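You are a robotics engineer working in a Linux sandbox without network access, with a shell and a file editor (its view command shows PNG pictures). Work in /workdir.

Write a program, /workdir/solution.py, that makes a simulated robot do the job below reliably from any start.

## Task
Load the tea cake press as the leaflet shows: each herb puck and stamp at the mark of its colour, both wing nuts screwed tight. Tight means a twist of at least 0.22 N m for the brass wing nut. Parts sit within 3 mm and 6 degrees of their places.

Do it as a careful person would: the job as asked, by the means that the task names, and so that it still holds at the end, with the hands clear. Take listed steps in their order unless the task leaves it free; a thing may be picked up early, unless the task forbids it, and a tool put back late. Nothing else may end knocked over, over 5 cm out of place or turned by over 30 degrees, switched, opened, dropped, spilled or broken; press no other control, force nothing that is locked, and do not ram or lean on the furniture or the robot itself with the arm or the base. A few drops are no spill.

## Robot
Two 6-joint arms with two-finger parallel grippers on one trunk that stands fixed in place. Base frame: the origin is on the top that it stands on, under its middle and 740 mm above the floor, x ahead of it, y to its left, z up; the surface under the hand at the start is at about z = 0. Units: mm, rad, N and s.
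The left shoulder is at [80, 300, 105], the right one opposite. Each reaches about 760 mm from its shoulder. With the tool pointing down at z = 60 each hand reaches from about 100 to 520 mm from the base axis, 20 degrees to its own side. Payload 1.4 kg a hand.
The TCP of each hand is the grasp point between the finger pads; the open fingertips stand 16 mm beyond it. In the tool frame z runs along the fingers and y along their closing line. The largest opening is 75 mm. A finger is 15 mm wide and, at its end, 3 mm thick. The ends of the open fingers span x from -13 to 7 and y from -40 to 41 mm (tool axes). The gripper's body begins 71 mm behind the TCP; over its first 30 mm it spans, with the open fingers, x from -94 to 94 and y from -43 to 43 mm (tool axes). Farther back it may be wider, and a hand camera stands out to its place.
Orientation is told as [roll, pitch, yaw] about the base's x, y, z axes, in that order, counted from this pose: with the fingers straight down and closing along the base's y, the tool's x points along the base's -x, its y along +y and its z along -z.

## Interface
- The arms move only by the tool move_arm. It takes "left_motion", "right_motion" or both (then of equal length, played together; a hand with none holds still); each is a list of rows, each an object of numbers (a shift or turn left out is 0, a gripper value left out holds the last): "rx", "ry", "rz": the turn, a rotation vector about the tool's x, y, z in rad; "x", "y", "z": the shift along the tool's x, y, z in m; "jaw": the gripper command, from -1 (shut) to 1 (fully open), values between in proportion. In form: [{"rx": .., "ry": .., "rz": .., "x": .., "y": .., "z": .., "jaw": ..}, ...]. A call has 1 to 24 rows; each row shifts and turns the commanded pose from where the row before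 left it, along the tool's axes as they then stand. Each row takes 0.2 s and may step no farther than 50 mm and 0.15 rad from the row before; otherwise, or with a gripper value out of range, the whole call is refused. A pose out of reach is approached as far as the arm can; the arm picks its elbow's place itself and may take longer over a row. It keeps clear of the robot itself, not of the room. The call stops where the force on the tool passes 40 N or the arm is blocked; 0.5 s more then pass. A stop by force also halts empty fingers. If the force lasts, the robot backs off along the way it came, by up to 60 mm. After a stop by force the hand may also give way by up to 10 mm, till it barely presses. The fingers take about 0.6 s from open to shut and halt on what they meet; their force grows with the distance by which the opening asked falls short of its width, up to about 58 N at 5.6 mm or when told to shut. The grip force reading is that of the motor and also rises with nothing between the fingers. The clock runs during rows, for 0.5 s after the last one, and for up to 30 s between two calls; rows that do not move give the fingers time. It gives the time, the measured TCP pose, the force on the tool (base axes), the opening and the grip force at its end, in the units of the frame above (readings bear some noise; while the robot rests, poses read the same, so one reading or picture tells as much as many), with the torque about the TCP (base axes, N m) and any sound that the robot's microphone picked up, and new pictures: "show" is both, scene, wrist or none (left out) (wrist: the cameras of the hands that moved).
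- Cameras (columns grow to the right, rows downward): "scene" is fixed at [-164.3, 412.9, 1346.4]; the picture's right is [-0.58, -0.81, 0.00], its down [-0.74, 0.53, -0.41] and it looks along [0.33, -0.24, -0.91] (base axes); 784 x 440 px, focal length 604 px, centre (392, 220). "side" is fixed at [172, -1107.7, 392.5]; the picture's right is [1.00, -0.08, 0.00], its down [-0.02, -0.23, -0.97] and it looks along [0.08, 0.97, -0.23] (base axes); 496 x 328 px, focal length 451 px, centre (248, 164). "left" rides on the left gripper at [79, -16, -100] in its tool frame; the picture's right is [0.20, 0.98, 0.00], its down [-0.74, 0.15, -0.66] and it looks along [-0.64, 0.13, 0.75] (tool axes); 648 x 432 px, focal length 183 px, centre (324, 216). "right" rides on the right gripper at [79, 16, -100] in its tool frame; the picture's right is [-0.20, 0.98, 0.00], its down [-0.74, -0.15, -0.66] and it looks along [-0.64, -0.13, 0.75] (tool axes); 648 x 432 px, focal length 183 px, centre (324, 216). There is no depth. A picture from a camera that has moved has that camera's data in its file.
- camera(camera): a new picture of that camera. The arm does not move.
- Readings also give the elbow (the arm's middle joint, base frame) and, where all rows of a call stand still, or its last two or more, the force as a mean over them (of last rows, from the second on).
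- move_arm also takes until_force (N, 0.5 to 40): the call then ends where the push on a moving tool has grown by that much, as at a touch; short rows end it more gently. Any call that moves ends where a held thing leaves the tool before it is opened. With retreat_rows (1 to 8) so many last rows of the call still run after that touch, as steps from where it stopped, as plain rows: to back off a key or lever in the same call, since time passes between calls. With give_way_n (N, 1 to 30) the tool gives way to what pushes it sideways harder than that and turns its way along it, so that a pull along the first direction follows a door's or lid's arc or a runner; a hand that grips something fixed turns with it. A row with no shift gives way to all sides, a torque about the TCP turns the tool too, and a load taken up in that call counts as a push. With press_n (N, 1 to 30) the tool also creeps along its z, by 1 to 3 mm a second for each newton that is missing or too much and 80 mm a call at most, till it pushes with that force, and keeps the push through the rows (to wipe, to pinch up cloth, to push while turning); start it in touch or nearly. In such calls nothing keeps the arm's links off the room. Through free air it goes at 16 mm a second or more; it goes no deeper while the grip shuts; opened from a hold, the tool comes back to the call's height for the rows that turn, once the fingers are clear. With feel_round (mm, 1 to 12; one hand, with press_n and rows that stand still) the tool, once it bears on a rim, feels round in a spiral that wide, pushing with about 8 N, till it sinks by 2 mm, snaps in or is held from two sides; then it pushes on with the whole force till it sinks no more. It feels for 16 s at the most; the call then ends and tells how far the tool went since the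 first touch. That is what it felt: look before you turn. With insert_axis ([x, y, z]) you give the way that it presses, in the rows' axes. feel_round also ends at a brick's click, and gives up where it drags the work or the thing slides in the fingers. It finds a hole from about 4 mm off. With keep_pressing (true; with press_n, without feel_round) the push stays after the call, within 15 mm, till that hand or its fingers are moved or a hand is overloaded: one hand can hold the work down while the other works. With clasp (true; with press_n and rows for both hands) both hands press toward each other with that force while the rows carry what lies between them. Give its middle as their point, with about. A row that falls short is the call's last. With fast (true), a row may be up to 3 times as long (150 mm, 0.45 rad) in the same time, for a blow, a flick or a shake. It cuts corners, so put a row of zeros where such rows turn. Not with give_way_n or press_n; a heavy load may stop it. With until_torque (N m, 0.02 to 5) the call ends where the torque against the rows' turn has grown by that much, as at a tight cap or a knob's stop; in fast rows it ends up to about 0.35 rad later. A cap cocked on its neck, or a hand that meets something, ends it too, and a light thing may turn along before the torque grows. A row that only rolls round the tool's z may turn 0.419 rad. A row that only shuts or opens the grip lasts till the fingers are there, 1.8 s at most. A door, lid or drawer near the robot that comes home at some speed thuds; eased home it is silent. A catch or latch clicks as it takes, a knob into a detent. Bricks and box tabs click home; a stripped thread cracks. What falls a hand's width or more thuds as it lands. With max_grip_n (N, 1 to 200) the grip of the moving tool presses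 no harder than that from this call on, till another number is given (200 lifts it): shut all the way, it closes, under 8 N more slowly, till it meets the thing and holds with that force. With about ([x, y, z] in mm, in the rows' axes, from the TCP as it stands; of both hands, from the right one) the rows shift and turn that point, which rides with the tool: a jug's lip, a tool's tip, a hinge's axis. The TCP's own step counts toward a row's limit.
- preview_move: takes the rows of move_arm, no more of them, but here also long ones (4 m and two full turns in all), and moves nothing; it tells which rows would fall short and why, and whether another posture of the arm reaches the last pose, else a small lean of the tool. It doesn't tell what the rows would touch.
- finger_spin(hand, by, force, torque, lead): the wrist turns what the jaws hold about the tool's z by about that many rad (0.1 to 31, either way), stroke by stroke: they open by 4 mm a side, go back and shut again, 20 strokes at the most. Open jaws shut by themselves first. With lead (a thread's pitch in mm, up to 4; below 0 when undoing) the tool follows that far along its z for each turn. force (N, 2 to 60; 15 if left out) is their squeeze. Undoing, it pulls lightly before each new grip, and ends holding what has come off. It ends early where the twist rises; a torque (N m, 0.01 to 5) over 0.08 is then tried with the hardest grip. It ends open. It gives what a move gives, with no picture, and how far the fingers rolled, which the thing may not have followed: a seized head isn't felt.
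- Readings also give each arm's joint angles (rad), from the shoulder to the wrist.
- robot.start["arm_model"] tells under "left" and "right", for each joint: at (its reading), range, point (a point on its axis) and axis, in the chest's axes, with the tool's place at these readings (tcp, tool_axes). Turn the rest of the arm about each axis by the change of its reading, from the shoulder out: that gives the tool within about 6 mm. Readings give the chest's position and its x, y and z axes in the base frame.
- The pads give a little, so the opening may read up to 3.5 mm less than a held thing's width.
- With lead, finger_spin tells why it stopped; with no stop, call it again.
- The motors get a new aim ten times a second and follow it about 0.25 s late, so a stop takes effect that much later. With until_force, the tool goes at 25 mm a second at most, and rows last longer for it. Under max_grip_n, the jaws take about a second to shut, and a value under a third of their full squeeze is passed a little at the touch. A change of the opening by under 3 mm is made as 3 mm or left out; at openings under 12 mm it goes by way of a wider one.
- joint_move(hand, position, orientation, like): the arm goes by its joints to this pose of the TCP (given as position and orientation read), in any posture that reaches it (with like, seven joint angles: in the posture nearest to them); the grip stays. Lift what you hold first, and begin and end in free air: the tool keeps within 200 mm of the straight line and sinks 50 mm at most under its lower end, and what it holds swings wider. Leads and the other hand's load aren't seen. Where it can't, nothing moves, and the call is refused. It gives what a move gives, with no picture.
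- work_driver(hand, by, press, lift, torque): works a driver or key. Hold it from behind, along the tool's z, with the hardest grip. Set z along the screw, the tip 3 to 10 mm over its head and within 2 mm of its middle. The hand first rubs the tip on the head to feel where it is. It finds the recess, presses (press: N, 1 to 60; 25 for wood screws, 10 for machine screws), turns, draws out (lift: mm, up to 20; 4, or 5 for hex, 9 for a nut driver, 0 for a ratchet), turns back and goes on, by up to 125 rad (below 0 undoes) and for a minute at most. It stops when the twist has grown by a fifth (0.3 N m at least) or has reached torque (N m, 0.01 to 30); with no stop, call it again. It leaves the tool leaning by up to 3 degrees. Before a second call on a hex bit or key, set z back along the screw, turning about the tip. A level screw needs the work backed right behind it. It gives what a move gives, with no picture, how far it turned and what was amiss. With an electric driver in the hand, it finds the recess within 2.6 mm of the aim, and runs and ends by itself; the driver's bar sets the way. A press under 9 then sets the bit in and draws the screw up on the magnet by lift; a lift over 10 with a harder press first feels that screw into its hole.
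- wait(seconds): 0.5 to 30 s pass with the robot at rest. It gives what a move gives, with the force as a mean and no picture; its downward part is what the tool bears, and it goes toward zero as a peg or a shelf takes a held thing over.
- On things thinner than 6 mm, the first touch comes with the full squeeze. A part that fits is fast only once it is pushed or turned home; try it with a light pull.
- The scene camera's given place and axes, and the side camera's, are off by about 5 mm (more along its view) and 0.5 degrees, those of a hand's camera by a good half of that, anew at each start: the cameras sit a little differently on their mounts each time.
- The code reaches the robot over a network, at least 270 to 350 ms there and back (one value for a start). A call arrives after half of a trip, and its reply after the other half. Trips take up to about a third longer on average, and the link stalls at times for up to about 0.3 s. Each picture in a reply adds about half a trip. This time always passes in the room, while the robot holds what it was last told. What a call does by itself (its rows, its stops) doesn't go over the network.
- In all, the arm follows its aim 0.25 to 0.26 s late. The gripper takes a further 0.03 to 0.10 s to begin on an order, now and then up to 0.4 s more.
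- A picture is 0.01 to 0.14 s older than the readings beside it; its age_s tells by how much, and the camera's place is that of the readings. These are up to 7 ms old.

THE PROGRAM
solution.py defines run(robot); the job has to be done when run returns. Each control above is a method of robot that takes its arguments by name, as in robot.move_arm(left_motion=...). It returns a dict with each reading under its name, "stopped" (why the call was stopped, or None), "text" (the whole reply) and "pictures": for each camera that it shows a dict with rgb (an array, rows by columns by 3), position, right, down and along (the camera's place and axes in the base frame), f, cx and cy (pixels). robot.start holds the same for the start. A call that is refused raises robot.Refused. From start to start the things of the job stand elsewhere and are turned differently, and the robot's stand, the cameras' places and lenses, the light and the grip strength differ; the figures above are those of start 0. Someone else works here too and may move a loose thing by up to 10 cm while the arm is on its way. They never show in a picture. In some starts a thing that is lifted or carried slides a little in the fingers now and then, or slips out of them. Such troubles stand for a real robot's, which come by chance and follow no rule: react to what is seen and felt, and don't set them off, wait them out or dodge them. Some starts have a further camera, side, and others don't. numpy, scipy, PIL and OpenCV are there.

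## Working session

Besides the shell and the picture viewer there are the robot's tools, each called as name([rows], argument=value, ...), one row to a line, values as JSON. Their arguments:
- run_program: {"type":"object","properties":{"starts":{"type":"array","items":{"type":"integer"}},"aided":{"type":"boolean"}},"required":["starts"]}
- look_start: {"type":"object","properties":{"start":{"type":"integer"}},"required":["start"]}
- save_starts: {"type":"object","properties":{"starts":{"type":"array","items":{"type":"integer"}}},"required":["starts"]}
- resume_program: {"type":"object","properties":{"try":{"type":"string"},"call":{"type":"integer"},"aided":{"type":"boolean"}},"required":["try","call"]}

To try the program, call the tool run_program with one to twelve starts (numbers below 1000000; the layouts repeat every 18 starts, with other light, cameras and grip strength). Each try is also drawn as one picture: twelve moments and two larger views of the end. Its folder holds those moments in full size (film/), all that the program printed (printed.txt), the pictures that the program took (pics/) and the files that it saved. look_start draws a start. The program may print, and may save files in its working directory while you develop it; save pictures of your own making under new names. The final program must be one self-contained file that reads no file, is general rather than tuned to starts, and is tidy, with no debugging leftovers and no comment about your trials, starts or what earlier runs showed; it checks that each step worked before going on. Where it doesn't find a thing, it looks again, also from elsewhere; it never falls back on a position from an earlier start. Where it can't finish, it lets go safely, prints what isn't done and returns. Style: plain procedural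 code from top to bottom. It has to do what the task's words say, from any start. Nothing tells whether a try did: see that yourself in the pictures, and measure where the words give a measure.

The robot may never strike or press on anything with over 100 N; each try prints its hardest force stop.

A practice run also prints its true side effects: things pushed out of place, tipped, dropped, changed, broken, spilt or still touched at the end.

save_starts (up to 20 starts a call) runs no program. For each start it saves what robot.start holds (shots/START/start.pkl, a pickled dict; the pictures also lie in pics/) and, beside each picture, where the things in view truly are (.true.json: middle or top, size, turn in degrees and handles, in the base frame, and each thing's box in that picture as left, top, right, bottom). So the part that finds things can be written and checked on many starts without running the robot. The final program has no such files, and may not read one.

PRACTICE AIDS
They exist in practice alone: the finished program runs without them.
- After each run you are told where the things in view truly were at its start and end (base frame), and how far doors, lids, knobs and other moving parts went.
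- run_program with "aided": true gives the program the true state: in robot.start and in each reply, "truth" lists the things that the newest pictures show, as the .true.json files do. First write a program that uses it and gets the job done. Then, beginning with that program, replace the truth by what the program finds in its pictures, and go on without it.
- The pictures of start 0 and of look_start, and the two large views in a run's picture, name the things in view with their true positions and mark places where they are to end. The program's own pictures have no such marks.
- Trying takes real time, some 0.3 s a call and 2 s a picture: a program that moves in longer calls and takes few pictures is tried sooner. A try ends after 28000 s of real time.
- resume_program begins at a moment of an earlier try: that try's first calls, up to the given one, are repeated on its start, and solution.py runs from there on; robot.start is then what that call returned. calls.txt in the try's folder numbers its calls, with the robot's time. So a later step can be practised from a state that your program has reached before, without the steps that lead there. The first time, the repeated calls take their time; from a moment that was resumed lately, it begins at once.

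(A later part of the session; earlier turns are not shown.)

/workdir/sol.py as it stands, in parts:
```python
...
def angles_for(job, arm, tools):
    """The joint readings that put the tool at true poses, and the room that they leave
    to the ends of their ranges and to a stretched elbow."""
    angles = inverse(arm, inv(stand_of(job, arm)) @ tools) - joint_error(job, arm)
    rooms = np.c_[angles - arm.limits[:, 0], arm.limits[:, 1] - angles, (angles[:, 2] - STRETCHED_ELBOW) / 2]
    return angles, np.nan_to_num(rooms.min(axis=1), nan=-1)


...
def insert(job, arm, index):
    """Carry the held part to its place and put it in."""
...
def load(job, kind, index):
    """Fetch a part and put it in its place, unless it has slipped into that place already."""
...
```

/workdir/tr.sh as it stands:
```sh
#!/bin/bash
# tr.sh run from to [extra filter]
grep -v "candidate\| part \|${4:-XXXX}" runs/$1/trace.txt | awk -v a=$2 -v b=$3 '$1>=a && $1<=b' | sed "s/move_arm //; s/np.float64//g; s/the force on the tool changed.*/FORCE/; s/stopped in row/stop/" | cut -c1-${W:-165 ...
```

```bash
cd /workdir && cat src/e_move.py
```

```text
# ---------------------------------------------------------------- moving

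HIGH, LOW = 170.0, 105.0
HAND_CAMERA = slab(45, 45, -165, -78, 65)
ROBOT = np.vstack([circle(radius, z, 24, x, y)
                   for x, y, radius, top in ((0, 0, 65, 330), (60, 300, 55, 150), (60, -300, 55, 150))
                   for z in range(0, top, 25)])


def obstacles(job, but=None):
    """Points on everything that stands in the work area, but for one part."""
    things = [thing for thing in job.parts + job.landmarks
              if thing.place is not None and thing is not but and not in_hand(job, thing)]
    return np.vstack([apply(thing.place, SHAPES[thing.kind].hull) for thing in things] + [np.zeros((0, 3))])


def distance_to(solids, places, points):
    """For each pose of the solids, about how far they stay from the points."""
    nearest = np.full(len(places), 60.0)
    for i, place in enumerate(places):
        local = apply(inv(place), points[np.abs(points[:, :2] - place[:2, 3]).max(axis=1) < 170])
        for body in solids:
            nearest[i] = (local @ body.planes[:, :3].T + body.planes[:, 3]).max(axis=1).min(initial=nearest[i])
    return nearest


def clearance(tools, points, gap, stroke=0):
    return distance_to(gripper_solids(round(gap), stroke) + [HAND_CAMERA], tools, points)


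def landmark_points(job):
    return np.vstack([apply(each.place, SHAPES[each.kind].hull) for each in known_landmarks(job)])


def front_edge(job):
    """The leaflet stands behind the bed and the boards; this is the x up to which the table is free."""
    return landmark_points(job)[:, 0].max()


def trespass(job, tools, gap):
    """How far the hand reaches below the floor under it, and past the plane in which the leaflet may lean."""
    corners = np.vstack([body.vertices for body in gripper_solids(round(gap)) + [HAND_CAMERA]])
    points = corners @ tools[:, :3, :3].transpose(0, 2, 1) + tools[:, None, :3, 3]
    floors = floor_under(job, points.reshape(-1, 3)).reshape(len(tools), -1)
    beyond = points[..., 0] - 0.3 * points[..., 2] - front_edge(job) - 20
    return (floors - points[..., 2]).max(axis=1), beyond.max(axis=1)


def leaned(job, arm, tools):
    """Joint readings for the poses, each leaned outward about the pads as little as it takes to be in reach."""
    tools = np.array(tools).reshape(-1, 4, 4)
    for _ in range(25):
        angles, room = angles_for(job, arm, tools)
        if room.min() > arm.margin:
            return angles
        for i in np.flatnonzero(room <= arm.margin):
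            direction, pads = bearing(arm, tools[i]), pose(apply(tools[i], (0, 0, PAD)))
            lean = min(arm.margin + 0.007 - room[i], 0.04) * np.array([np.sin(direction), -np.cos(direction), 0])
            tools[i] = pads @ pose(rotation=lean) @ inv(pads) @ tools[i]
    raise Mishap(f"the {arm.hand} arm cannot reach there")


def rows_through(arm, waypoints, stride, swing=0.14):
    """Rows that take the arm from where it is through joint readings."""
    path = [arm.angles]
    for end in waypoints:
        samples = forward(arm, np.linspace(path[-1], end, 7))[0]
        steps = np.array([to_step(inv(a) @ b) for a, b in zip(samples, samples[1:])])
        count = int(6 * max(norm(steps[:, :3], axis=1).max() / stride, norm(steps[:, 3:], axis=1).max() / swing)) + 1
        path += list(np.linspace(path[-1], end, count + 1)[1:])
    tools = [arm.read, *forward(arm, np.array(path[1:]))[0]]
    steps = [to_step(inv(a) @ b) / (1000, 1000, 1000, 1, 1, 1) for a, b in zip(tools, tools[1:])]
    return [dict(zip(("x", "y", "z", "rx", "ry", "rz"), step.tolist())) for step in steps]


def back_into_range(job, arm):
    """An arm follows no rows while a joint is past the end of its range; lift the hand out of that by the joints."""
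    arm.margin = min(arm.margin + 0.02, 0.055)
    if ((arm.angles < arm.limits[:, 0]) | (arm.angles > arm.limits[:, 1])).any():
        if arm.part is None:
            loosen(job, arm)
        goal = forward(arm, leaned(job, arm, lifted(tool_of(job, arm), 20)))[0][0] @ FINGERS_DOWN
        orientation = np.array([np.arctan2(goal[2, 1], goal[2, 2]), -np.arcsin(goal[2, 0]), heading(goal)])
        note(job, job.robot.joint_move(hand=arm.hand, position=goal[:3, 3].tolist(), orientation=orientation.tolist()))


def loosen(job, arm):
    """Open the fingers a little if they squeeze something."""
    if job.reply[arm.hand + "_grasp_force"] > 3:
        note(job, job.robot.move_arm(**{arm.hand + "_motion": [jaw(arm.gap + 12)]}))


def lose(job, arm):
    part, arm.part = arm.part, None
    x, y = (tool_of(job, arm) @ arm.grip)[:2, 3]
    part.place = upright(x, y, BOARD_TOP, heading(tool_of(job, arm)))
    forget(part)
    raise Mishap(f"the {part.kind} slipped out of the fingers")


def play(job, arm, rows, picture=False, **options):
    """Send rows to an arm. Tells why the arm stopped early, if it did."""
    rows = rows + [{}] * picture
    while rows:
        batch, rows = rows[:24], rows[24:]
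        show = "wrist" if picture and not rows else "none"
        note(job, job.robot.move_arm(**{arm.hand + "_motion": batch}, show=show, **options))
        stopped = job.reply["stopped"] or ("out of reach" if "out of reach" in job.reply["text"] else None)
        if arm.part is not None and ("left the tool" in (stopped or "") or arm.gap < max(arm.width - 7, 1)):
            lose(job, arm)
        if stopped == "out of reach":
            back_into_range(job, arm)
        if stopped:
            return stopped
    return None


def jaw(gap):
    return dict(jaw=float(np.clip(2 * gap / FULL_GAP - 1, -1, 1)))


def line(a, b, spacing=30.0):
    """Poses along the straight way from a to b."""
    step = to_step(inv(a) @ b)
    count = int(max(norm(step[:3]) / spacing, norm(step[3:]) / 0.25)) + 1
    return np.array([a @ from_step(step * (i + 1) / count) for i in range(count)])


def move(job, arm, goal, picture=False, stride=40.0, **options):
    """Go straight to a true pose."""
    rows = rows_through(arm, leaned(job, arm, line(tool_of(job, arm), goal)), stride)
    return play(job, arm, rows, picture, **options)


def climb(arm, tool, height):
    """Poses from this one up to a height. Close to its foot, an arm gets up there only farther out."""
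    offset, rise = tool[:2, 3] - arm.foot[:2, 3], max(height - tool[2, 3], 0)
    ups = np.linspace(0, rise, int(rise / 30) + 2)
    outs = (ups > 0) * np.maximum((60 + 70 * ramp(tool[2, 3] + ups, 90, HIGH)) / norm(offset) - 1, 0)
    return [pose((*out * offset, up)) @ tool for out, up in zip(outs, ups)]


def crossing(job, arm, start, end, heights=(HIGH, HIGH)):
    """Joint readings that swing the hand from a height over one pose to a height over another."""
    ends = leaned(job, arm, [climb(arm, tool, height)[-1] for tool, height in zip((start, end), heights)])
    tools = tools_at(job, arm, np.linspace(*ends, int(np.abs(ends[1] - ends[0]).max() / 0.2) + 2))
    tools[:, 2, 3] = np.linspace(tools[0, 2, 3], tools[-1, 2, 3], len(tools))
    return leaned(job, arm, tools)


def travel(job, arm, goal, picture=False, gap=None):
    """Rise, swing over at the lowest heights that clear everything, and come down to a true pose."""
    make_way(job, arm, goal)
    start, points = tool_of(job, arm), np.vstack([obstacles(job), ROBOT])
    levels = np.linspace(LOW, HIGH, 4) if job.bed.sighted else [HIGH]
    for first, last in product(levels, levels) if arm.part else zip(levels, levels):
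        over = crossing(job, arm, start, goal, (first, last))
        tools = tools_at(job, arm, np.vstack([np.linspace(a, b, 4) for a, b in zip(over, over[1:])]))
        room = clearance(tools, points, max(arm.gap, gap or 0)).min()
        if arm.part is not None:
            room = min(room, distance_to(SHAPES[arm.part.kind].solids, tools @ arm.grip, points).min())
        if room > 16:
            break
    trace("way", first, last, room)
    rise, fall = leaned(job, arm, climb(arm, start, first)[1:]), leaned(job, arm, climb(arm, goal, last)[-2::-1])
    rows = rows_through(arm, np.vstack([rise, over[1:], fall]), 32 if arm.part else 45)
    if gap is not None:
        rows[len(rise) - 1].update(jaw(gap))
    stopped = play(job, arm, rows, picture)
    if stopped:
        raise Mishap(f"the {arm.hand} arm was stopped on its way ({stopped})")


def allowed(job, arm, tool):
    """Whether the robot lets the hand come down to a pose and a little aside of it; near its own body it may not."""
    if apart(tool, arm.foot) > 260 and norm(tool[:2, 3]) > 220:
        return True
    try:
        down = leaned(job, arm, climb(arm, tool, HIGH)[-2::-1] + [pose(shift) @ tool for shift in circle(3, 0, 4)])
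        over = crossing(job, arm, tool_of(job, arm), tool)[::-2][::-1]
        rows = rows_through(arm, np.vstack([over, down]), 1000, 3)
        verdict = job.robot.preview_move(**{arm.hand + "_motion": rows})["text"]
        return "fall short" not in verdict or "meet the other arm" in verdict
    except (Mishap, job.robot.Refused):
        return False


def facing(arm, x, y, z, twist=0.0):
    """The pose with the fingers down at a point, turned away from the arm's foot."""
    return upright(x, y, z, bearing(arm, pose((x, y, z))) + twist) @ FINGERS_DOWN


def park(job, arm):
    goal = facing(arm, 190, 1.55 * arm.foot[1, 3], HIGH)
    if apart(tool_of(job, arm), goal) > 30:
        travel(job, arm, goal)


def make_way(job, arm, goal):
    """Take the other hand aside if this one is going near it."""
    other = other_arm(job, arm)
    if np.sign(arm.foot[1, 3]) * (goal[1, 3] - tool_of(job, other)[1, 3]) < 280:
        park(job, other)
```

```bash
cd /workdir && cat src/h_insert.py && ./tr.sh 054_start360 140 156
```

```text
# ---------------------------------------------------------------- putting a part in its place

FOOT = dict(ring=18.0, puck=24.0, stamp=40.0, beam=78.0, collar=92.0, nut=106.0)
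MOUTH = dict(ring=24.0, puck=52.0, stamp=52.0, beam=POST_TOP, collar=POST_TOP, nut=POST_TOP)
RELEASE = dict(FOOT, puck=44.5, nut=114.5)
RING_PLAY = 2.0
NUDGES = ((0, 0), (0, 0), (1.4, 0), (0, 1.4), (-1.4, 0), (0, -1.4), (-2, -2), (2, -2), (2, 2), (-2, 2))


def goal_of(job, kind, index):
    """Where a part belongs."""
    x = POSTS_X[index] if kind in ("collar", "nut") else 0.0 if kind == "beam" else SEATS_X[index]
    goal = job.bed.place @ pose((x, 0, FOOT[kind]))
    if kind in ("puck", "stamp"):
        goal[:2, 3] = job.seated["ring", index].place[:2, 3]
    return goal


def drop_off(job, kind, index):
    """Where a part is let go, and how far above that its way in begins."""
    place = lifted(goal_of(job, kind, index), RELEASE[kind] - FOOT[kind] + 6 * (kind == "puck"))
    return place, MOUTH[kind] - RELEASE[kind] + 8


def read_marks(job, view):
    """Add what this view shows of the colours of the bed's three marks."""
    for seat in range(3):
        seen = apply(inv(view.camera) @ job.bed.place, mark_points(seat))
        seen = seen[in_sight(view, seen, job.bed)]
        if len(seen):
            job.marks[seat] += [colour_match(sample(view.rgb, project(view, seen)), colour).sum() for colour in COLOURS]


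def mark_colour(job, seat):
    return COLOURS[max(permutations(range(3)), key=lambda order: job.marks[range(3), order].sum())[seat]]


def held_at(job, arm, index, yaw, height):
    """The tool's pose that holds its part over its place, with the part's foot at this height."""
    kind = arm.part.kind
    return lifted(goal_of(job, kind, index) @ upright(0, 0, 0, yaw), height - FOOT[kind]) @ inv(arm.grip)


def aside_of(arm, tool):
    """A pose beside this one from which the camera sees past the held beam to the bed and its posts."""
    x, y, _ = tool[:3, :3] @ (25, -35 * np.sign(arm.camera[1, 3]), 0)
    return pose((x, y, 2)) @ tool


def off_place(job, arm, index, yaw, offset):
    """Look at the held part. Gives how far its farthest end is aside of its place plus an offset,
    and the height of its foot."""
    view, kind = look_at_work(job, arm), arm.part.kind
    if kind in ("puck", "stamp") and shown(view, job.seated["ring", index]) > 0.3:
        sits_right(job, view, job.seated["ring", index], index, GOOD_FIT)
    ends = np.array([(x, 0, 0) for x in (POSTS_X if kind == "beam" else [0])])
    misses = apply(arm.part.place, ends) - apply(goal_of(job, kind, index) @ upright(0, 0, 0, yaw), ends)
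    trace("ERR", to_step(inv(goal_of(job, kind, index) @ upright(0, 0, 0, yaw)) @ arm.part.place))
    return norm((misses - offset)[:, :2], axis=1).max(), FOOT[kind] + misses[:, 2].mean()


def push_down(job, arm, index, yaw, offset, depth, force):
    """Line the held part up over its place plus an offset, and slide it down by up to this depth below the mouth."""
    kind = arm.part.kind
    for _ in range(3):
        hover = held_at(job, arm, index, yaw, MOUTH[kind] + (6 if kind == "beam" else 4))
        move(job, arm, pose(offset) @ hover, picture=True)
        if off_place(job, arm, index, yaw, offset)[0] < 0.8:
            break
    if job.bed.missed:
        raise Mishap("the press bed is not where it was")
    home = held_at(job, arm, index, yaw, MOUTH[kind] - depth)
    move(job, arm, pose(offset) @ home, picture=True, stride=8, until_force=force)


def misjudgement(job, arm, height):
    """The camera's error along its line of sight, if the held part seems this high while it rests on the mouth."""
    sight = (tool_of(job, arm) @ mount_of(job, arm) - arm.part.place)[:3, 3]
    return sight / sight[2] * (0.6, 0.6, 1) * (height - MOUTH[arm.part.kind])


def slide_in(job, arm, index, yaw):
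    """Push the held part down at one spot after another till it is home. Tells whether it is."""
    kind, heights, bias = arm.part.kind, [], np.zeros(3)
    depth = MOUTH[kind] - RELEASE[kind]
    for nudge in NUDGES:
        grip = arm.slid_grip
        push_down(job, arm, index, yaw, bias + (*nudge, 0), depth + 2, 20 if heights and kind != "puck" else 12)
        aside, height = off_place(job, arm, index, yaw, bias)
        trace("inserted", aside, height - RELEASE[kind], bias)
        if aside < 7 and height - bias[2] < RELEASE[kind] + min(0.45 * depth, 6):
            return True
        heights = [height] + heights * (arm.slid_grip is grip)
        bias = misjudgement(job, arm, max(heights)) * (abs(max(heights) - MOUTH[kind]) < 6)
    return False


def slide_on(job, arm, index, yaw):
    """Push the held nut down at one spot after another till it is on its post. Tells whether it is.
    It sinks only 3.5 mm, hardly more than a height is known, so the post's top is felt first."""
    grip, bias = None, np.zeros(3)
    for nudge in NUDGES:
        if arm.slid_grip is not grip:
            push_down(job, arm, index, yaw, np.r_[6 * held_at(job, arm, index, yaw, 0)[:2, 1], 0], 5, 20)
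            top, tool = off_place(job, arm, index, yaw, np.zeros(3))[1], tool_of(job, arm)
            grip, bias = arm.slid_grip, misjudgement(job, arm, top)
            trace("gauged", top - POST_TOP, bias)
        push_down(job, arm, index, yaw, bias + (*nudge, 0), 7, 20)
        aside, height = off_place(job, arm, index, yaw, bias)
        trace("inserted", aside, height - RELEASE["nut"], "sunk", top - height, tool[2, 3] - tool_of(job, arm)[2, 3])
        if aside < 7 and min(top - height, tool[2, 3] - tool_of(job, arm)[2, 3]) > 2:
            return True
    return False


def insert(job, arm, index):
    """Carry the held part to its place and put it in."""
    kind = arm.part.kind
    yaw = best_turn(job, arm, *drop_off(job, kind, index))
    over = held_at(job, arm, index, yaw, MOUTH[kind] + 14)
    travel(job, arm, aside_of(arm, over) if kind == "beam" else over, picture=True)
    off_place(job, arm, index, yaw, np.zeros(3))
    if not (slide_on if kind == "nut" else slide_in)(job, arm, index, yaw):
        raise Mishap(f"the {kind} did not go in")


def sits_right(job, view, part, index, least_match):
    """Whether the view shows a part in its place; if it does, the part is entered as seated."""
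    goal = goal_of(job, part.kind, index)
    if part.kind == "nut":
        goal[2, 3] = part.place[2, 3] if FOOT["collar"] < part.place[2, 3] < RELEASE["nut"] else RELEASE["nut"]
    if part.kind == "puck":
        top = apply(goal, field(13, 13, HEIGHT["puck"], 3))
        sight = view.camera[:3, 3] - top
        at_mouth = top + sight * ((MOUTH["puck"] - top[:, 2]) / sight[:, 2])[:, None]
        top = top[(norm(at_mouth[:, :2] - goal[:2, 3], axis=1) < 16) & (norm(top[:, :2] - goal[:2, 3], axis=1) < 15)]
        seen = apply(inv(view.camera), top)
        seen = seen[in_sight(view, seen, job.seated["ring", index])]
        match = colour_match(sample(view.rgb, project(view, seen)), part.colour).mean() if len(seen) > 3 else 0.0
        trace("sits", part.kind, match, len(seen))
        right = match > least_match
    else:
        yaws, yaw_spread = (NUT_TURNS, 0.1) if part.kind == "nut" else (None, 0.004)
        fit = fit_thing(view, part.kind, part.colour, goal, (1, 1, 1.5, 0.015, 0.006, yaw_spread), part, yaws)
        trace("sits", part.kind, fit.match, fit.visible, fit.step)
        right = fit.match > least_match and norm(fit.step[:3]) < 3.5
        if part.kind == "ring":
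            shift = apply(inv(goal) @ fit.place, (0, 0, HEIGHT["ring"]))[:2]
            goal = goal @ pose((*shift * min(RING_PLAY / norm(shift), 1), 0))
        if part.kind == "nut":
            goal = levelled(fit.place)
    if right:
        part.place, part.lost, part.seated, job.seated[part.kind, index] = goal, False, True, part
    return right


def seen_in_place(job, arm, part, index):
    """Look at a part's place from one side after another till it shows there."""
    x, y = goal_of(job, part.kind, index)[:2, 3]
    return any(sits_right(job, look_from(job, arm, x, y, twist), part, index, GOOD_FIT) for twist in (-0.8, 0.8))


def release(job, arm, index):
    """Let go, lift the hand and make sure that the part sits in its place."""
    part = arm.part
    let_go(job, arm)
    forget(part)
    move(job, arm, lifted(tool_of(job, arm), max(MOUTH[part.kind] + 34 - tool_of(job, arm)[2, 3], 32)), picture=True)
    if not (sits_right(job, observe(job, arm), part, index, WEAK_FIT) or seen_in_place(job, arm, part, index)):
        raise Mishap(f"the {part.kind} does not sit in its place")


def load(job, kind, index):
    """Fetch a part and put it in its place, unless it has slipped into that place already."""
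    colour = mark_colour(job, index) if kind in ("puck", "stamp") else None
    parts = [part for part in job.parts if (part.role, part.colour) == (kind, colour) and not part.seated]
    goal = goal_of(job, kind, index)
    for part in parts:
        if part.lost and part.place is not None and apart(part.place, goal) < 30 \
                and seen_in_place(job, nearest_arm(job, goal), part, index):
            return
    for _ in range(6):
        search(job, parts)
        part = next(part for part in parts if not part.lost)
        if part.kind == kind:
            break
        stand_up(job, part)
    else:
        raise Mishap(f"the {kind} does not stay upright")
    arm = fetch(job, part, *drop_off(job, kind, index))
    insert(job, arm, index)
    if kind == "nut":
        start_nut(job, arm, index)
    else:
        release(job, arm, index)
140 > left 3  [355.8 71.3 99.4] F [0.1 0.1 -1.4] Mz 0.02 gap 34.10 0.00 
140 landmark bed 0.55 0.35 1.63 [0.5 0.8 0.2 | 0.1 0.1 -0.0]
140 sits stamp 0.68 0.56 [0.0 -0.1 -0.0 | 0.1 -0.0 -0.0]
140 STEP placing beam 1 325.40
140 plans 7.26
140 way 126.67 126.67 24.63
141 > left 24  [393.3 369.6 126.1] F [-2.5 -0.9 -1.8] Mz -0.01 gap 46.10 0.00 
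142 > left 8  [378.7 425.1 62.2] F [-0.1 0.2 1.4] Mz 0.02 gap 46.10 0.10 
142 landmark board 0.98 0.63 3.26 [-0.9 -2.2 0.9 | -0.3 0.2 0.1]
143 > left 2  [375.1 426.5 41.8] F [0.4 0.6 1.0] Mz 0.00 gap 46.10 0.00 
143 landmark board 0.99 0.42 1.15 [0.2 -0.0 0.2 | 0.0 -0.0 0.2]
144 > left 1  [376.5 427.2 28.9] F [0.6 -0.4 1.1] Mz -0.01 gap 46.10 0.00 
145 > left 1 {'max_grip_n': 58} [376.1 426.8 28.7] F [-2.8 -2.1 -0.2] Mz -0.04 gap 27.50 57.70 
145 gripped beam 27.50 [-0.0 -0.2 -0.1 | 0.1 0.1 -0.0]
146 > left 2  [376.6 426.9 44.8] F [0.5 0.1 -3.5] Mz 0.00 gap 27.50 58.00 
146 MISHAP the left arm cannot reach there
146 way 105.00 105.00 60.00
147 > left 7  [376.1 427.5 43.7] F [0.4 -0.4 -1.0] Mz 0.01 gap 27.50 57.50 
147 landmark board 0.97 0.44 0.70 [-0.2 -0.7 0.4 | -0.1 0.0 -0.1]
147 held beam 0.68 0.93 0.55 [-0.4 -0.2 -0.1 | -0.6 -0.0 -0.1]
148 > left 3 {'until_force': 12} [375.6 426.0 28.7] F [-2.8 -0.4 1.6] Mz 0.03 gap 27.50 57.90 
149 > left 1  [375.7 425.6 27.0] F [1.4 2.0 0.8] Mz 0.00 gap 39.50 0.00 
150 > left 2  [376.3 425.5 57.0] F [-0.7 0.4 -1.4] Mz -0.02 gap 39.50 0.10 
150 plans 6.59
150 way 105.00 105.00 59.92
151 > left 6  [374.3 424.3 62.3] F [-0.6 0.9 0.5] Mz -0.02 gap 45.50 0.10 
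151 landmark board 0.99 0.47 0.60 [-0.1 -0.8 -0.2 | -0.1 -0.1 -0.0]
152 > left 2  [374.9 425.1 42.2] F [-0.7 -0.2 0.4] Mz -0.03 gap 45.50 0.00 
152 landmark board 0.99 0.39 0.76 [-0.3 -0.5 -0.1 | 0.0 -0.0 -0.1]
153 > left 1  [376.2 425.6 27.5] F [1.9 1.1 1.4] Mz -0.04 gap 45.50 0.00 
154 > left 1 {'max_grip_n': 58} [375.1 426.0 27.3] F [-0.4 0.5 -0.3] Mz 0.03 gap 27.60 58.40 
154 gripped beam 27.60 [-0.6 0.0 0.9 | -0.4 -0.0 -0.1]
155 > left 2  [375.1 425.2 44.6] F [0.0 -0.3 -3.3] Mz -0.01 gap 27.60 58.20 
155 way 105.00 170.00 16.25
156 > left 24  [389.6 209.8 159.0] F [3.6 -1.0 0.2] Mz -0.01 gap 27.60 57.80 
```

```bash
cd /workdir && cat src/j_run.py src/g_grasp.py
```

```text
# ---------------------------------------------------------------- the job

def clear_hands(job):
    """Stand aside what a hand holds, and open and lift the hands."""
    for arm in job.arms:
        if arm.part is not None:
            spots = [arm.part.rest] if arm.part.kind == "beam" else free_spots(job, arm.part, [arm])
            if not spots:
                raise Stuck(f"there is no room to set the {arm.part.role} down")
            set_down(job, arm, spots[0])
        elif tool_of(job, arm)[2, 3] < HIGH - 10:
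            loosen(job, arm)
            move(job, arm, climb(arm, tool_of(job, arm), min(tool_of(job, arm)[2, 3] + 60, HIGH))[-1])


def recover(job):
    """Get ready to begin a step anew."""
    clear_hands(job)
    for landmark in job.landmarks:
        if landmark.missed and landmark.place is not None:
            look_from(job, nearest_arm(job, landmark.place), *landmark.place[:2, 3])
        if landmark.missed and landmark.place is not None:
            discover_landmarks(job, make_view(job.robot.camera(camera="scene")["pictures"]["scene"]))
            look_from(job, nearest_arm(job, landmark.place), *landmark.place[:2, 3])


def persist(job, step, *arguments):
    """Do a step, beginning anew after each mishap."""
    for arm in job.arms:
        arm.margin = REACH_MARGIN
    for attempt in range(10):
        try:
            if attempt:
                recover(job)
            return step(job, *arguments)
        except (Mishap, job.robot.Refused, ValueError, cv2.error) as mishap:
            print(f"Mishap at {job.reply['clock']:.0f} s: {mishap}.")
            trace("MISHAP", mishap)
    raise Stuck("the same step went wrong ten times")


def list_steps():
    """The leaflet's steps: (what is done, the function, its arguments)."""
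    steps = [("finding the parts", survey, ())]
    for kind, count in (("ring", 3), ("puck", 3), ("stamp", 3), ("beam", 1), ("collar", 2)):
        steps += [(f"placing {kind} {index + 1}", load, (kind, index)) for index in range(count)]
    steps += [(f"screwing on nut {index + 1}", run_down, (index,)) for index in range(2)]
    steps += [(f"tightening nut {index + 1} to {torque} N m", tighten, (index, torque))
              for index, torque in ((1, 0.25), (0, TIGHT), (1, TIGHT), (0, TIGHT))]
    return steps


def do_job(job):
    steps = list_steps()
    try:
        while steps:
            trace("STEP", steps[0][0], job.reply["clock"])
            persist(job, steps[0][1], *steps[0][2])
            steps.pop(0)
        print("The press is loaded and both wing nuts are tight.")
    except Stuck as reason:
        print(f"Stopped: {reason}. Not done: {', '.join(name for name, _, _ in steps)}.")
    try:
        persist(job, clear_hands)
        for arm in job.arms:
            persist(job, park, arm)
    except Stuck as reason:
        print(f"The hands could not be taken aside: {reason}.")


def run(robot):
    do_job(make_job(robot))


# ---------------------------------------------------------------- picking up

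PITCHES = (0.0, -0.12, -0.24, -0.36, 0.12, 0.24, 0.36)
STEEPEST = 0.62
ALL_ROUND = np.radians(np.arange(0, 360, 10))


def grasp(kind, pitch):
    """The tool's pose in the frame of a part that it holds. The beam is held so that one hole shows in the picture."""
    pads = (-14 if kind == "beam" else 0, 0, TIP_HEIGHT[kind] + TIP - PAD)
    return pose(pads, (0, pitch, 0)) @ FINGERS_DOWN @ pose((0, 0, -PAD))


def turned(place, yaws, hold):
    return np.array([place @ upright(0, 0, 0, yaw) @ hold for yaw in yaws])


def place_turns(part):
    return (0.0, np.pi) if part.kind == "beam" else ALL_ROUND


def drawbacks(job, arm, tools, part, margin, rise, width=None):
    """What speaks against each pose of a hand that is open by a margin round a part, or round this width of it,
    and has to rise this far from there without leaning. A pose that has failed before counts as worse."""
    angles, room = angles_for(job, arm, tools)
    room = np.minimum(room, angles_for(job, arm, lifted(tools, rise))[1])
    fine, costs, gap = room > 0.04, np.full(len(tools), np.inf), (width or GRIP_WIDTH[part.kind]) + margin
    if fine.any():
        space = clearance(tools[fine], obstacles(job, part), gap, margin)
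        below, beyond = trespass(job, tools[fine], gap)
        costs[fine] = (2 * ramp(room[fine], 0.25, 0.04) ** 2 + 0.3 * np.abs(angles[fine, 5])
                       + 4 * ramp(space, 12, 0) ** 2 + 3 * np.maximum(1.5 - space, 0)
                       + 3 * np.maximum(below + 1, 0) + 0.1 * np.maximum(beyond, 0))
    for failed in part.tried:
        costs += 4 * (np.abs((tools - failed)[:, :3] / (0.3, 0.3, 0.3, 8)).max(axis=(1, 2)) < 1)
    return costs + 4 * max(202 - apart(tools[0], other_arm(job, arm).foot), 0)


def best_turn(job, arm, place, rise):
    """The handiest turn in which to put the held part at a pose; if none is in reach, the one that comes closest."""
    yaws = place_turns(arm.part)
    tools = turned(place, yaws, inv(arm.grip))
    costs = drawbacks(job, arm, tools, arm.part, 7, rise)
    nearer = pose(0.06 * (arm.foot - place)[:3, 3]) @ tools
    order = np.lexsort((-angles_for(job, arm, nearer)[1], costs))
    return yaws[next((i for i in order if allowed(job, arm, tools[i])), order[0])]


def holds(kind, rough):
    """Where the pads may lie on a part: (shift from the usual place, the part's width there, cost).
    A rough hold, higher up or on a nut's wing, is good enough to move the part to a better spot."""
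    heights = (0,) if kind == "puck" or not rough else (0, 4.5) if kind == "nut" else (0, 4.5, 9)
    wings = (-18, 18) if kind == "nut" and rough else ()
    return [((0, 0, z), GRIP_WIDTH[kind], 0.5 * z) for z in heights] + [((x, 0, 10), WING_WIDTH, 2.0) for x in wings]


def pick_options(job, arm, part, place, goal, rise, rough=False):
    """The ways to pick a part up at a place that also suit the pose where it is to go, the cheapest first."""
    yaws, options = ALL_ROUND if part.kind in ROUND else (0.0, np.pi), []
    for pitch in PITCHES + (0.5,) * rough:
        usual = grasp(part.kind, pitch)
        at_goal = drawbacks(job, arm, turned(goal, place_turns(part), usual), part, 7, rise).min()
        if at_goal > 40:
            continue
        for margin, (shift, width, price) in product((18, 9), holds(part.kind, rough)):
            tools = turned(levelled(place), yaws, pose(shift) @ usual)
            costs = drawbacks(job, arm, tools, part, margin, 25, width) + at_goal + 3 * abs(pitch)
            options += [SimpleNamespace(cost=cost + price + 0.05 * (18 - margin), arm=arm, tool=tool, width=width,
                                        gap=width + margin, way=(pitch, yaw, shift[0]))
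                        for cost, tool, yaw in zip(costs, tools, yaws) if cost < 40]
    return sorted(options, key=lambda option: option.cost)


def first_allowed(job, options):
    """The first of these ways to pick a part up that the robot allows."""
    refused = set()
    for option in options:
        if (option.arm.hand, option.way) not in refused and allowed(job, option.arm, option.tool):
            return option
        refused.add((option.arm.hand, option.way))
    return SimpleNamespace(cost=np.inf)


def settle(job, arm, goal, tolerance):
    """Go to a pose, and go again while the readings say that friction left the hand short of it."""
    for _ in range(4):
        stopped = move(job, arm, goal, stride=15)
        if stopped or norm((inv(goal) @ tool_of(job, arm))[:3, 3]) < tolerance:
            return stopped
    return None


def take_hold(job, arm, part, width):
    """Enter a part as held where it has this width: the pads have centred and squared it.
    A round part that seems to lean by only a few degrees is level."""
    level = part.kind in ROUND and part.place[2, 2] > 0.995
    grip = inv(tool_of(job, arm)) @ (levelled(part.place) if level else part.place)
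    arm.part, arm.grip = part, pose((grip[0, 3], 0, grip[2, 3]), (0, np.arctan2(grip[0, 2], grip[2, 2]), 0))
    arm.first_grip, arm.slid_grip, arm.width = arm.grip, arm.grip, width


def sight_held(job, arm, view):
    """Refit the part in the hand, which may have slid or swivelled since it was gripped.
    A fit counts less the farther it lies from how the part was gripped."""
    part, tool = arm.part, tool_of(job, arm)

    def refit(grip, spread=(1.0, 0.4, 0.8, 0.008, 0.015, 0.015)):
        fit = fit_thing(view, part.kind, part.colour, tool @ grip, spread, part)
        fit.rating = fit.match - np.abs((inv(tool @ arm.first_grip) @ fit.place)[:3, 3]) @ (0.03, 0.03, 0.008)
        return fit

    fit = refit(arm.slid_grip)
    trace("held", part.kind, fit.match, fit.paint, fit.visible, fit.step)
    if fit.visible < 0.4:
        return
    if fit.match < 0.5:
        slides = [(0, 0, -drop) for drop in range(0, 13, 3)] + [(-4, 0, 0), (4, 0, 0)] * (part.kind == "nut")
        swivelled = refit(arm.first_grip, (3.0, 0.4, 3.0, 0.008, 0.08, 0.2 if part.kind == "nut" else 0.015))
        other = max([refit(arm.first_grip @ pose(slide)) for slide in slides] + [swivelled], key=lambda fit: fit.rating)
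        trace("slid", part.kind, other.match, to_step(inv(tool @ arm.first_grip) @ other.place), other.rating - fit.rating)
        if other.rating > fit.rating + 0.08 and other.match > WEAK_FIT:
            fit, arm.slid_grip = other, inv(tool) @ other.place
    if fit.match > 0.22:
        part.place, arm.grip = fit.place, inv(tool) @ fit.place


def missed(job, part, reason):
    """The mishap of a part that is not to be had where it seems to be; it has to be searched for anew."""
    job.misses.append(part.place)
    forget(part)
    return Mishap(reason)


def pick(job, part, option):
    """Pick a part up, looking again on the way down."""
    arm, tool, kind, planned = option.arm, option.tool, part.kind, levelled(part.place)
    part.tried.append(tool)
    for look, go in enumerate([partial(travel, gap=option.gap)] + [move] * 4):
        to_top = max(planned[2, 3] + HEIGHT[kind] + TIP - tool[2, 3], 0)
        go(job, arm, lifted(tool, to_top + (4 if look else 24)), picture=True)
        observe(job, arm)
        shift = apart(part.place, planned)
        if part.lost or shift > 30:
            job.misses.append(planned)
        if part.lost or part.kind != kind or shift > 12:
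            raise Mishap(f"the {part.role} is not where or how it was")
        change = pose(part.place[:3, 3] - planned[:3, 3]) if kind in ROUND else levelled(part.place) @ inv(planned)
        tool, planned = change @ tool, levelled(part.place)
        if look and shift < 3.5:
            break
    settle(job, arm, tool, 1.2)
    if norm((inv(tool) @ tool_of(job, arm))[:3, 3]) > 4:
        raise Mishap(f"the hand did not get down round the {part.role}")
    play(job, arm, [jaw(0)], max_grip_n=SQUEEZE[part.kind])
    trace("gripped", part.kind, arm.gap, to_step(inv(tool) @ tool_of(job, arm)))
    if not max(option.width - 5, 1) < arm.gap < option.width + 3:
        play(job, arm, [jaw(option.gap)])
        raise missed(job, part, f"the fingers missed the {part.role}")
    part.rest, part.tried, part.turned, part.starts, job.misses = levelled(part.place), [], 0.0, [], []
    take_hold(job, arm, part, option.width)
    move(job, arm, lifted(tool_of(job, arm), 20), stride=12)


def let_go(job, arm, margin=7.0):
    part, arm.part = arm.part, None
    part.place = tool_of(job, arm) @ arm.grip
    play(job, arm, [jaw(GRIP_WIDTH[part.kind] + margin)])


def look_at_work(job, arm):
    """Take in the newest picture while a part is in the hand."""
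    view = observe(job, arm)
    if arm.part.kind == arm.part.role:
        sight_held(job, arm, view)
    return view


def free_spots(job, part, arms):
    """Level, open places in the work area that these arms all reach, the best for a part first."""
    grid = np.array([(x, y, 0) for x in range(110, 420, 12) for y in range(-480, 600, 12)], float)
    reaches = np.array([norm(grid - arm.foot[:3, 3], axis=1) for arm in arms])
    grid, reaches = grid[reaches.max(axis=0) < 430], reaches[:, reaches.max(axis=0) < 430]
    floors = np.array([floor_under(job, grid + offset) for offset in circle(RADIUS[part.kind] + 14, 0, 12)])
    points = np.vstack([obstacles(job, part), ROBOT])
    area = ConvexHull(np.vstack([landmark_points(job), ROBOT])[:, :2]).equations
    berth = 50 * ramp(points[:, 2], 50, 110)
    room = np.array([(norm(points[:, :2] - spot[:2], axis=1) - berth).min() for spot in grid])
    scores = (np.minimum(room, 60) + 25 * (floors[0] == BOARD_TOP) - 0.03 * norm(grid - part.place[:3, 3], axis=1)
              - 0.3 * np.maximum(reaches.max(axis=0) - 340, 0) - 0.5 * np.maximum(200 - reaches.min(axis=0), 0)
              - 0.5 * np.maximum(grid[:, 0] + 70 - front_edge(job), 0))
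    level = (np.ptp(floors, axis=0) == 0) & (floors[0] < BED_TOP) & (room > RADIUS[part.kind] + 12)
    level &= (grid[:, :2] @ area[:, :2].T + area[:, 2]).max(axis=1) < 0
    return [upright(*grid[i, :2], floors[0, i]) for i in np.argsort(-scores) if level[i]]


def set_down(job, arm, spot):
    """Stand the held part on a free spot."""
    part = arm.part
    spot = spot @ upright(0, 0, 0, best_turn(job, arm, spot, 25))
    travel(job, arm, lifted(spot, 12) @ inv(arm.grip), picture=True)
    look_at_work(job, arm)
    move(job, arm, lifted(spot, -2) @ inv(arm.grip), stride=6, until_force=12)
    let_go(job, arm, 12)
    part.place = upright(*part.place[:2, 3], spot[2, 3], heading(part.place))
    move(job, arm, lifted(tool_of(job, arm), 30), stride=20)


def stand_up(job, part):
    """Grip a fallen part with the hand leaning toward its top, and put it down with the hand leaning the other way.
    A round one that has rolled against something is gripped by its ends, and only laid on a free spot."""
    options, rolls = [], part.role in ("ring", "puck", "collar")
    for arm, quarters, pitch, margin in product(job.arms, range(0, 4, 2 - rolls), PITCHES + (0.5, STEEPEST), (18, 9)):
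        yaw, width = quarters * np.pi / 2, HEIGHT[part.role] if quarters % 2 else GRIP_WIDTH[part.kind]
        tool, lean = levelled(part.place) @ upright(0, 0, 0, yaw) @ grasp(part.kind, pitch), pitch * np.cos(yaw)
        righting = 0 if quarters % 2 else STEEPEST * (1 if lean < 0 and (rolls or "180" in part.kind) else -1) - lean
        cost = drawbacks(job, arm, tool[None], part, margin, 25, width)[0] - 8 * abs(righting) + 4 * (quarters % 2)
        options.append(SimpleNamespace(cost=cost + 0.05 * (18 - margin), arm=arm, tool=tool, width=width,
                                       gap=width + margin, way=(pitch, yaw), tilt=pose(rotation=(0, righting, 0))))
    option = first_allowed(job, sorted((each for each in options if each.cost < 30), key=lambda each: each.cost))
    trace("stand up", part.kind, option.cost, getattr(option, "way", None))
    if not np.isfinite(option.cost):
        raise missed(job, part, f"the {part.role} seems to have fallen over where it cannot be gripped")
    pick(job, part, option)
    arm, lowest = option.arm, min(apply(option.tilt, body.vertices)[:, 2].min() for body in SHAPES[part.kind].solids)
    arm.grip = arm.grip @ upright(0, 0, 0, option.way[1]) @ inv(lifted(option.tilt, -lowest))
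    spots = free_spots(job, part, [arm])[:60:5] + [part.rest]
    costs = [drawbacks(job, arm, turned(spot, ALL_ROUND, inv(arm.grip)), part, 12, 25).min() for spot in spots]
    set_down(job, arm, spots[np.argmin(costs + 0.25 * np.arange(len(spots)))])
    forget(part)


def fetch(job, part, goal, rise):
    """Get a part into a hand that reaches its goal; if it lies awkwardly, stand it on a better spot first."""
    giver, worker = nearest_arm(job, part.place), nearest_arm(job, goal)

    def best_pick(place):
        options = [option for arm in ([worker] if part.kind == "nut" else job.arms)
                   for option in pick_options(job, arm, part, place, goal, rise)]
        return first_allowed(job, sorted(options, key=lambda option: option.cost + 2 * (option.arm is not worker)))

    option = best_pick(part.place)
    trace("plans", option.cost)
    for spot in free_spots(job, part, [giver, worker])[:12:3] if option.cost > 7 and part.kind != "beam" else ():
        if best_pick(spot).cost < option.cost - 1:
            first = first_allowed(job, pick_options(job, giver, part, part.place, spot, 25, rough=True))
            trace("relay", spot[:3, 3], first.cost)
            if first.cost < option.cost - 1:
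                pick(job, part, first)
                set_down(job, giver, spot)
                option = best_pick(part.place)
            break
    if not np.isfinite(option.cost):
        raise missed(job, part, f"the {part.kind} seems to stand where it cannot be gripped")
    pick(job, part, option)
    return option.arm
```

```bash
cd /workdir && cat > t_360.py <<'E'
import sys,pickle,cv2,sol,glob,time,traceback
from sol import *
from dev import *
class Done(Exception): pass
run='runs/054_start360'
L=pickle.load(open(f'{run}/log.pkl','rb')); by={r['call'][0]:r for r in L}
job=pickle.loads(by[147]['job']); arm=next(a for a in job.arms if a.part)
print(arm.hand, arm.part.kind, arm.margin, job.bed.place.round(2))
sol.trace=lambda *w: print(w); sol.make_way=lambda *a:None; sol.allowed=lambda *a:True
def stop(*a,**k): raise Done
sol.play=stop
old=sol.leaned
def ln(job,arm,tools):
    try: return old(job,arm,tools)
    except Mishap:
        t=np.array(tools).reshape(-1,4,4); print(t[:,:3,3].round(0)); a,r=angles_for(job,arm,t); print(a.round(2), r.round(3)); raise
sol.leaned=ln
try: insert(job,arm,0)
except Done: print('done')
except Mishap: traceback.print_exc()
E
python t_360.py; cat src/c_arms.py
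```

```text
left beam 0.015 [[ -0.01   1.     0.   352.99]
 [ -1.    -0.01   0.   118.12]
 [  0.     0.     1.     0.  ]
 [  0.     0.     0.     1.  ]]
[[379. 430. 105.]
 [318.  79. 155.]]
[[-0.49  0.36  1.49  1.34  1.58  1.23]
 [ 0.58  0.21  1.48  1.5   1.57  2.13]] [ 0.19 -0.07]


# ---------------------------------------------------------------- the arms and their errors

JOINTS = [0, 1, 3, 4, 5, 6]
REACH_MARGIN, STRETCHED_ELBOW = 0.015, 0.4
OFFSET_SPREAD = np.radians([0.8, 0.8, 0.8, 2.4, 2.4, 2.4])
PLAY_SPREAD = np.radians([0.25, 0.2, 0.25, 0.35, 0.3, 0.3])
STAND_SPREAD = np.array([9, 7, 4, 0.008, 0.008, 0.005])
MOUNT_SPREAD = np.array([2.5, 2.5, 2.5, 0.005, 0.005, 0.005])


def read_pose(reply, hand):
    roll, pitch, yaw = reply[hand + "_orientation"]
    return pose(reply[hand + "_position"], (0, 0, yaw)) @ pose(rotation=(0, pitch, 0)) \
        @ pose(rotation=(roll, 0, 0)) @ FINGERS_DOWN


def make_arm(start, hand, slots):
    """An arm's geometry and state. offsets, play, stand and mount are its slots in the filter."""
    model, chest = start["arm_model"][hand], np.array(start["chest position"])
    points, axes = np.array(model["point"])[JOINTS] + chest, np.array(model["axis"])[JOINTS]
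    axes /= norm(axes, axis=1, keepdims=True)
    twists = np.zeros((6, 4, 4))
    twists[:, :3, :3], twists[:, :3, 3] = np.cross(np.eye(3), axes[:, None]), np.cross(points, axes)
    tool = read_pose(start, hand)
    angles = np.array(start[hand + "_joint angles"])[JOINTS]
    return SimpleNamespace(hand=hand, points=points, axes=axes, twists=twists, at=angles, tool=tool,
                           limits=np.array(model["range"])[JOINTS], foot=pose((*points[0, :2], 0)),
                           camera=inv(tool) @ make_view(start["pictures"][hand]).camera,
                           offsets=slots[0], play=slots[1], stand=slots[2], mount=slots[3],
                           angles=angles, read=tool, gap=start[hand + "_finger_gap"], part=None, grip=None,
                           first_grip=None, slid_grip=None, width=None, margin=REACH_MARGIN)


def forward(arm, angles):
    """The tool's poses and Jacobians for rows of joint angles."""
    change = (np.atleast_2d(angles) - arm.at)[:, :, None, None]
    joints = np.eye(4) + np.sin(change) * arm.twists + (1 - np.cos(change)) * (arm.twists @ arm.twists)
    frames = [joints[:, 0]]
    for k in range(1, 6):
        frames.append(frames[-1] @ joints[:, k])
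    tools, frames = frames[-1] @ arm.tool, np.stack(frames, axis=1)
    axes = (frames[..., :3, :3] @ arm.axes[..., None])[..., 0]
    points = (frames[..., :3, :3] @ arm.points[..., None])[..., 0] + frames[..., :3, 3]
    return tools, np.concatenate([np.cross(axes, tools[:, None, :3, 3] - points), axes], axis=2).transpose(0, 2, 1)


def bearing(arm, places):
    """The direction from the arm's foot to poses."""
    return np.arctan2(places[..., 1, 3] - arm.foot[1, 3], places[..., 0, 3] - arm.foot[0, 3])


def inverse(arm, tools):
    """Joint angles for tool poses; a pose out of reach gives NaN."""
    tools = np.reshape(tools, (-1, 4, 4))
    angles = np.tile([0.0, 0.2, 1.1, 1.3, 1.57, 0.0], (len(tools), 1))
    angles[:, 0] = arm.axes[0, 2] * bearing(arm, tools)
    angles[:, 5] = arm.axes[5, 2] * wrap(np.arctan2(-tools[:, 1, 0], -tools[:, 0, 0]) - bearing(arm, tools))
    scale = np.array([1, 1, 1, 200, 200, 200])[:, None]
    for _ in range(14):
        now, slopes = forward(arm, angles)
        twist = np.cross(now[:, :3, :3], tools[:, :3, :3], axis=1).sum(axis=2) / 2
        misses, slopes = np.c_[tools[:, :3, 3] - now[:, :3, 3], twist][..., None] * scale, slopes * scale
        if np.abs(misses).max() < 0.01:
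            break
        across = slopes.transpose(0, 2, 1)
        steps = np.linalg.solve(across @ slopes + 30 * np.eye(6), across @ misses)[..., 0]
        angles += steps * 0.5 / np.maximum(np.abs(steps).max(axis=1, keepdims=True), 0.5)
    return np.where(np.abs(misses).max(axis=1) < 0.5, angles, np.nan)


def make_part(role, colour):
    """A part's state. Its kind is its role unless it has fallen over, which it may have once it is upset.
    rest is where it was picked up; tried lists the failed grips; turned and starts follow a nut down its thread."""
    return SimpleNamespace(role=role, kind=role, colour=colour, place=None, lost=True, upset=False, seated=False,
                           rest=None, tried=[], turned=0.0, starts=[])


def make_job(robot):
    """The state of the job. misses lists where a hand has reached in vain, marks what was seen of the marks' colours.
    guess and doubt are the mean and the covariance of the Kalman filter:
    each arm's joint offsets, joint play, stand and camera mount, then x, y and yaw of each landmark."""
    parts = [make_part(role, colour)
             for role, colours in (("ring", [None] * 3), ("puck", COLOURS), ("stamp", COLOURS), ("beam", [None]),
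                                   ("collar", [None] * 2), ("nut", [None] * 2)) for colour in colours]
    landmarks = [SimpleNamespace(kind=kind, colour=None, place=None, slot=48 + 3 * i + np.arange(3), missed=True,
                                 sighted=False)
                 for i, kind in enumerate(("bed", "board", "board"))]
    spread = np.r_[np.tile(np.r_[OFFSET_SPREAD, PLAY_SPREAD, STAND_SPREAD, MOUNT_SPREAD], 2), np.ones(9)]
    return SimpleNamespace(robot=robot, reply=robot.start, parts=parts, landmarks=landmarks, bed=landmarks[0],
                           arms=[make_arm(robot.start, *each) for each in zip(HANDS, np.arange(48).reshape(2, 4, 6))],
                           seated={}, misses=[], marks=np.zeros((3, 3)), guess=np.zeros(len(spread)),
                           doubt=np.diag(spread ** 2))


def other_arm(job, arm):
    return job.arms[arm is job.arms[0]]


def known_landmarks(job):
    return [landmark for landmark in job.landmarks if landmark.place is not None]


def joint_error(job, arm):
    return job.guess[arm.offsets] + job.guess[arm.play]


def stand_of(job, arm):
    return arm.foot @ from_step(job.guess[arm.stand]) @ inv(arm.foot)


def tools_at(job, arm, angles):
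    """Where the tool truly is at rows of joint readings, as far as the filter knows."""
    return stand_of(job, arm) @ forward(arm, angles + joint_error(job, arm))[0]


def tool_of(job, arm):
    return tools_at(job, arm, arm.angles)[0]


def angles_for(job, arm, tools):
    """The joint readings that put the tool at true poses, and the room that they leave
    to the ends of their ranges and to a stretched elbow."""
    angles = inverse(arm, inv(stand_of(job, arm)) @ tools) - joint_error(job, arm)
    rooms = np.c_[angles - arm.limits[:, 0], arm.limits[:, 1] - angles, (angles[:, 2] - STRETCHED_ELBOW) / 2]
    return angles, np.nan_to_num(rooms.min(axis=1), nan=-1)


def mount_of(job, arm):
    return arm.camera @ from_step(job.guess[arm.mount])


def note(job, reply):
    """Take in a reply's readings. What is known of a joint's play fades as the joint turns."""
    job.reply = reply
    for arm in job.arms:
        arm.read, arm.gap = read_pose(reply, arm.hand), reply[arm.hand + "_finger_gap"]
        angles = inverse(arm, arm.read)[0]
        if not norm(angles - np.array(reply[arm.hand + "_joint angles"])[JOINTS]) < 0.02:
            angles = np.array(reply[arm.hand + "_joint angles"])[JOINTS]
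        kept = np.ones(len(job.guess))
        kept[arm.play] = np.exp(-np.abs(angles - arm.angles) / 0.3 - 0.05 * (np.abs(angles - arm.angles).max() > 0.001))
        job.guess, job.doubt = kept * job.guess, kept[:, None] * job.doubt * kept
        job.doubt[arm.play, arm.play] += (1 - kept[arm.play] ** 2) * PLAY_SPREAD ** 2
        arm.angles = angles


def carried(place, origin, twists):
    """The steps of a thing, in its own frame, that twists (shift at origin, turn) in the outer frame give it."""
    back = place[:3, :3].T
    return np.vstack([back @ (twists[:3] + np.cross(twists[3:], place[:3, 3] - origin, axis=0)), back @ twists[3:]])


def mount_slopes(job, arm, place):
    """How a thing at this pose (tool frame) seems to step as the filter's values grow."""
    slopes = np.zeros((6, len(job.guess)))
    slopes[:, arm.mount] = -carried(inv(mount_of(job, arm)) @ place, np.zeros(3), np.eye(6))
    return slopes


def landmark_slopes(job, arm, landmark):
    tools, jacobians = forward(arm, arm.angles + joint_error(job, arm))
    place = inv(stand_of(job, arm)) @ landmark.place
    slopes = mount_slopes(job, arm, inv(tools[0]) @ place)
    slopes[:, arm.offsets] = slopes[:, arm.play] = -carried(place, tools[0, :3, 3], jacobians[0])
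    slopes[:, arm.stand] = -carried(landmark.place, arm.foot[:3, 3], np.eye(6))
    slopes[:, landmark.slot] = carried(landmark.place, landmark.place[:3, 3], np.eye(6)[:, [0, 1, 5]])
    return slopes


def learn(job, slopes, spread, fit):
    """Update the filter by a fit that began at its prediction. Parts move along with the nearest landmark."""
    pull, information = job.doubt @ slopes.T, 0.3 * fit.information
    job.guess = job.guess + pull @ np.linalg.solve(spread, fit.step)
    job.doubt = job.doubt - pull @ np.linalg.solve(np.eye(6) + information @ spread, information) @ pull.T
    job.doubt = (job.doubt + job.doubt.T) / 2
    known = known_landmarks(job)
    riders = [(part, min(known, key=lambda landmark: apart(landmark.place, part.place)))
              for part in job.parts if part.place is not None]
    for landmark in known:
        x, y, yaw = job.guess[landmark.slot]
        change = upright(x, y, 0, yaw) @ inv(landmark.place)
        for thing in [landmark] + [part for part, nearest in riders if nearest is landmark]:
            thing.place = change @ thing.place


def set_landmark(job, landmark, place):
    """Enter a landmark at a new place; what stands on it has gone along."""
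    place = upright(*place[:2, 3], 0, heading(place))
    if landmark.place is not None:
        if landmark.kind == "board" and abs(wrap(heading(place) - heading(landmark.place))) > np.pi / 2:
            place = place @ upright(0, 0, 0, np.pi)
        for part in job.parts:
            if part.place is not None and stands_on(landmark, part.place[None, :3, 3])[0]:
                part.place = place @ inv(landmark.place) @ part.place
    landmark.place, landmark.missed = place, False
    job.guess[landmark.slot] = *place[:2, 3], heading(place)
    job.doubt[landmark.slot], job.doubt[:, landmark.slot] = 0, 0
    job.doubt[landmark.slot, landmark.slot] = np.square((10, 10, 0.03))


def stands_on(landmark, points):
    half_size = (120, 48) if landmark.kind == "bed" else (133, 98)
    return (np.abs(apply(inv(landmark.place), points)[:, :2]) < half_size).all(axis=1)Traceback (most recent call last):
  File "/workdir/t_360.py", line 18, in <module>
    try: insert(job,arm,0)
         ~~~~~~^^^^^^^^^^^
  File "/workdir/sol.py", line 1664, in insert
    travel(job, arm, aside_of(arm, over) if kind == "beam" else over, picture=True)
    ~~~~~~^^^^^^^^^^^^^^^^^^^^^^^^^^^^^^^^^^^^^^^^^^^^^^^^^^^^^^^^^^^^^^^^^^^^^^^^^
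  File "/workdir/sol.py", line 1183, in travel
    over = crossing(job, arm, start, goal, (first, last))
  File "/workdir/sol.py", line 1171, in crossing
    ends = leaned(job, arm, [climb(arm, tool, height)[-1] for tool, height in zip((start, end), heights)])
  File "/workdir/t_360.py", line 14, in ln
    try: return old(job,arm,tools)
                ~~~^^^^^^^^^^^^^^^
  File "/workdir/sol.py", line 1086, in leaned
    raise Mishap(f"the {arm.hand} arm cannot reach there")
sol.Mishap: the left arm cannot reach there
```

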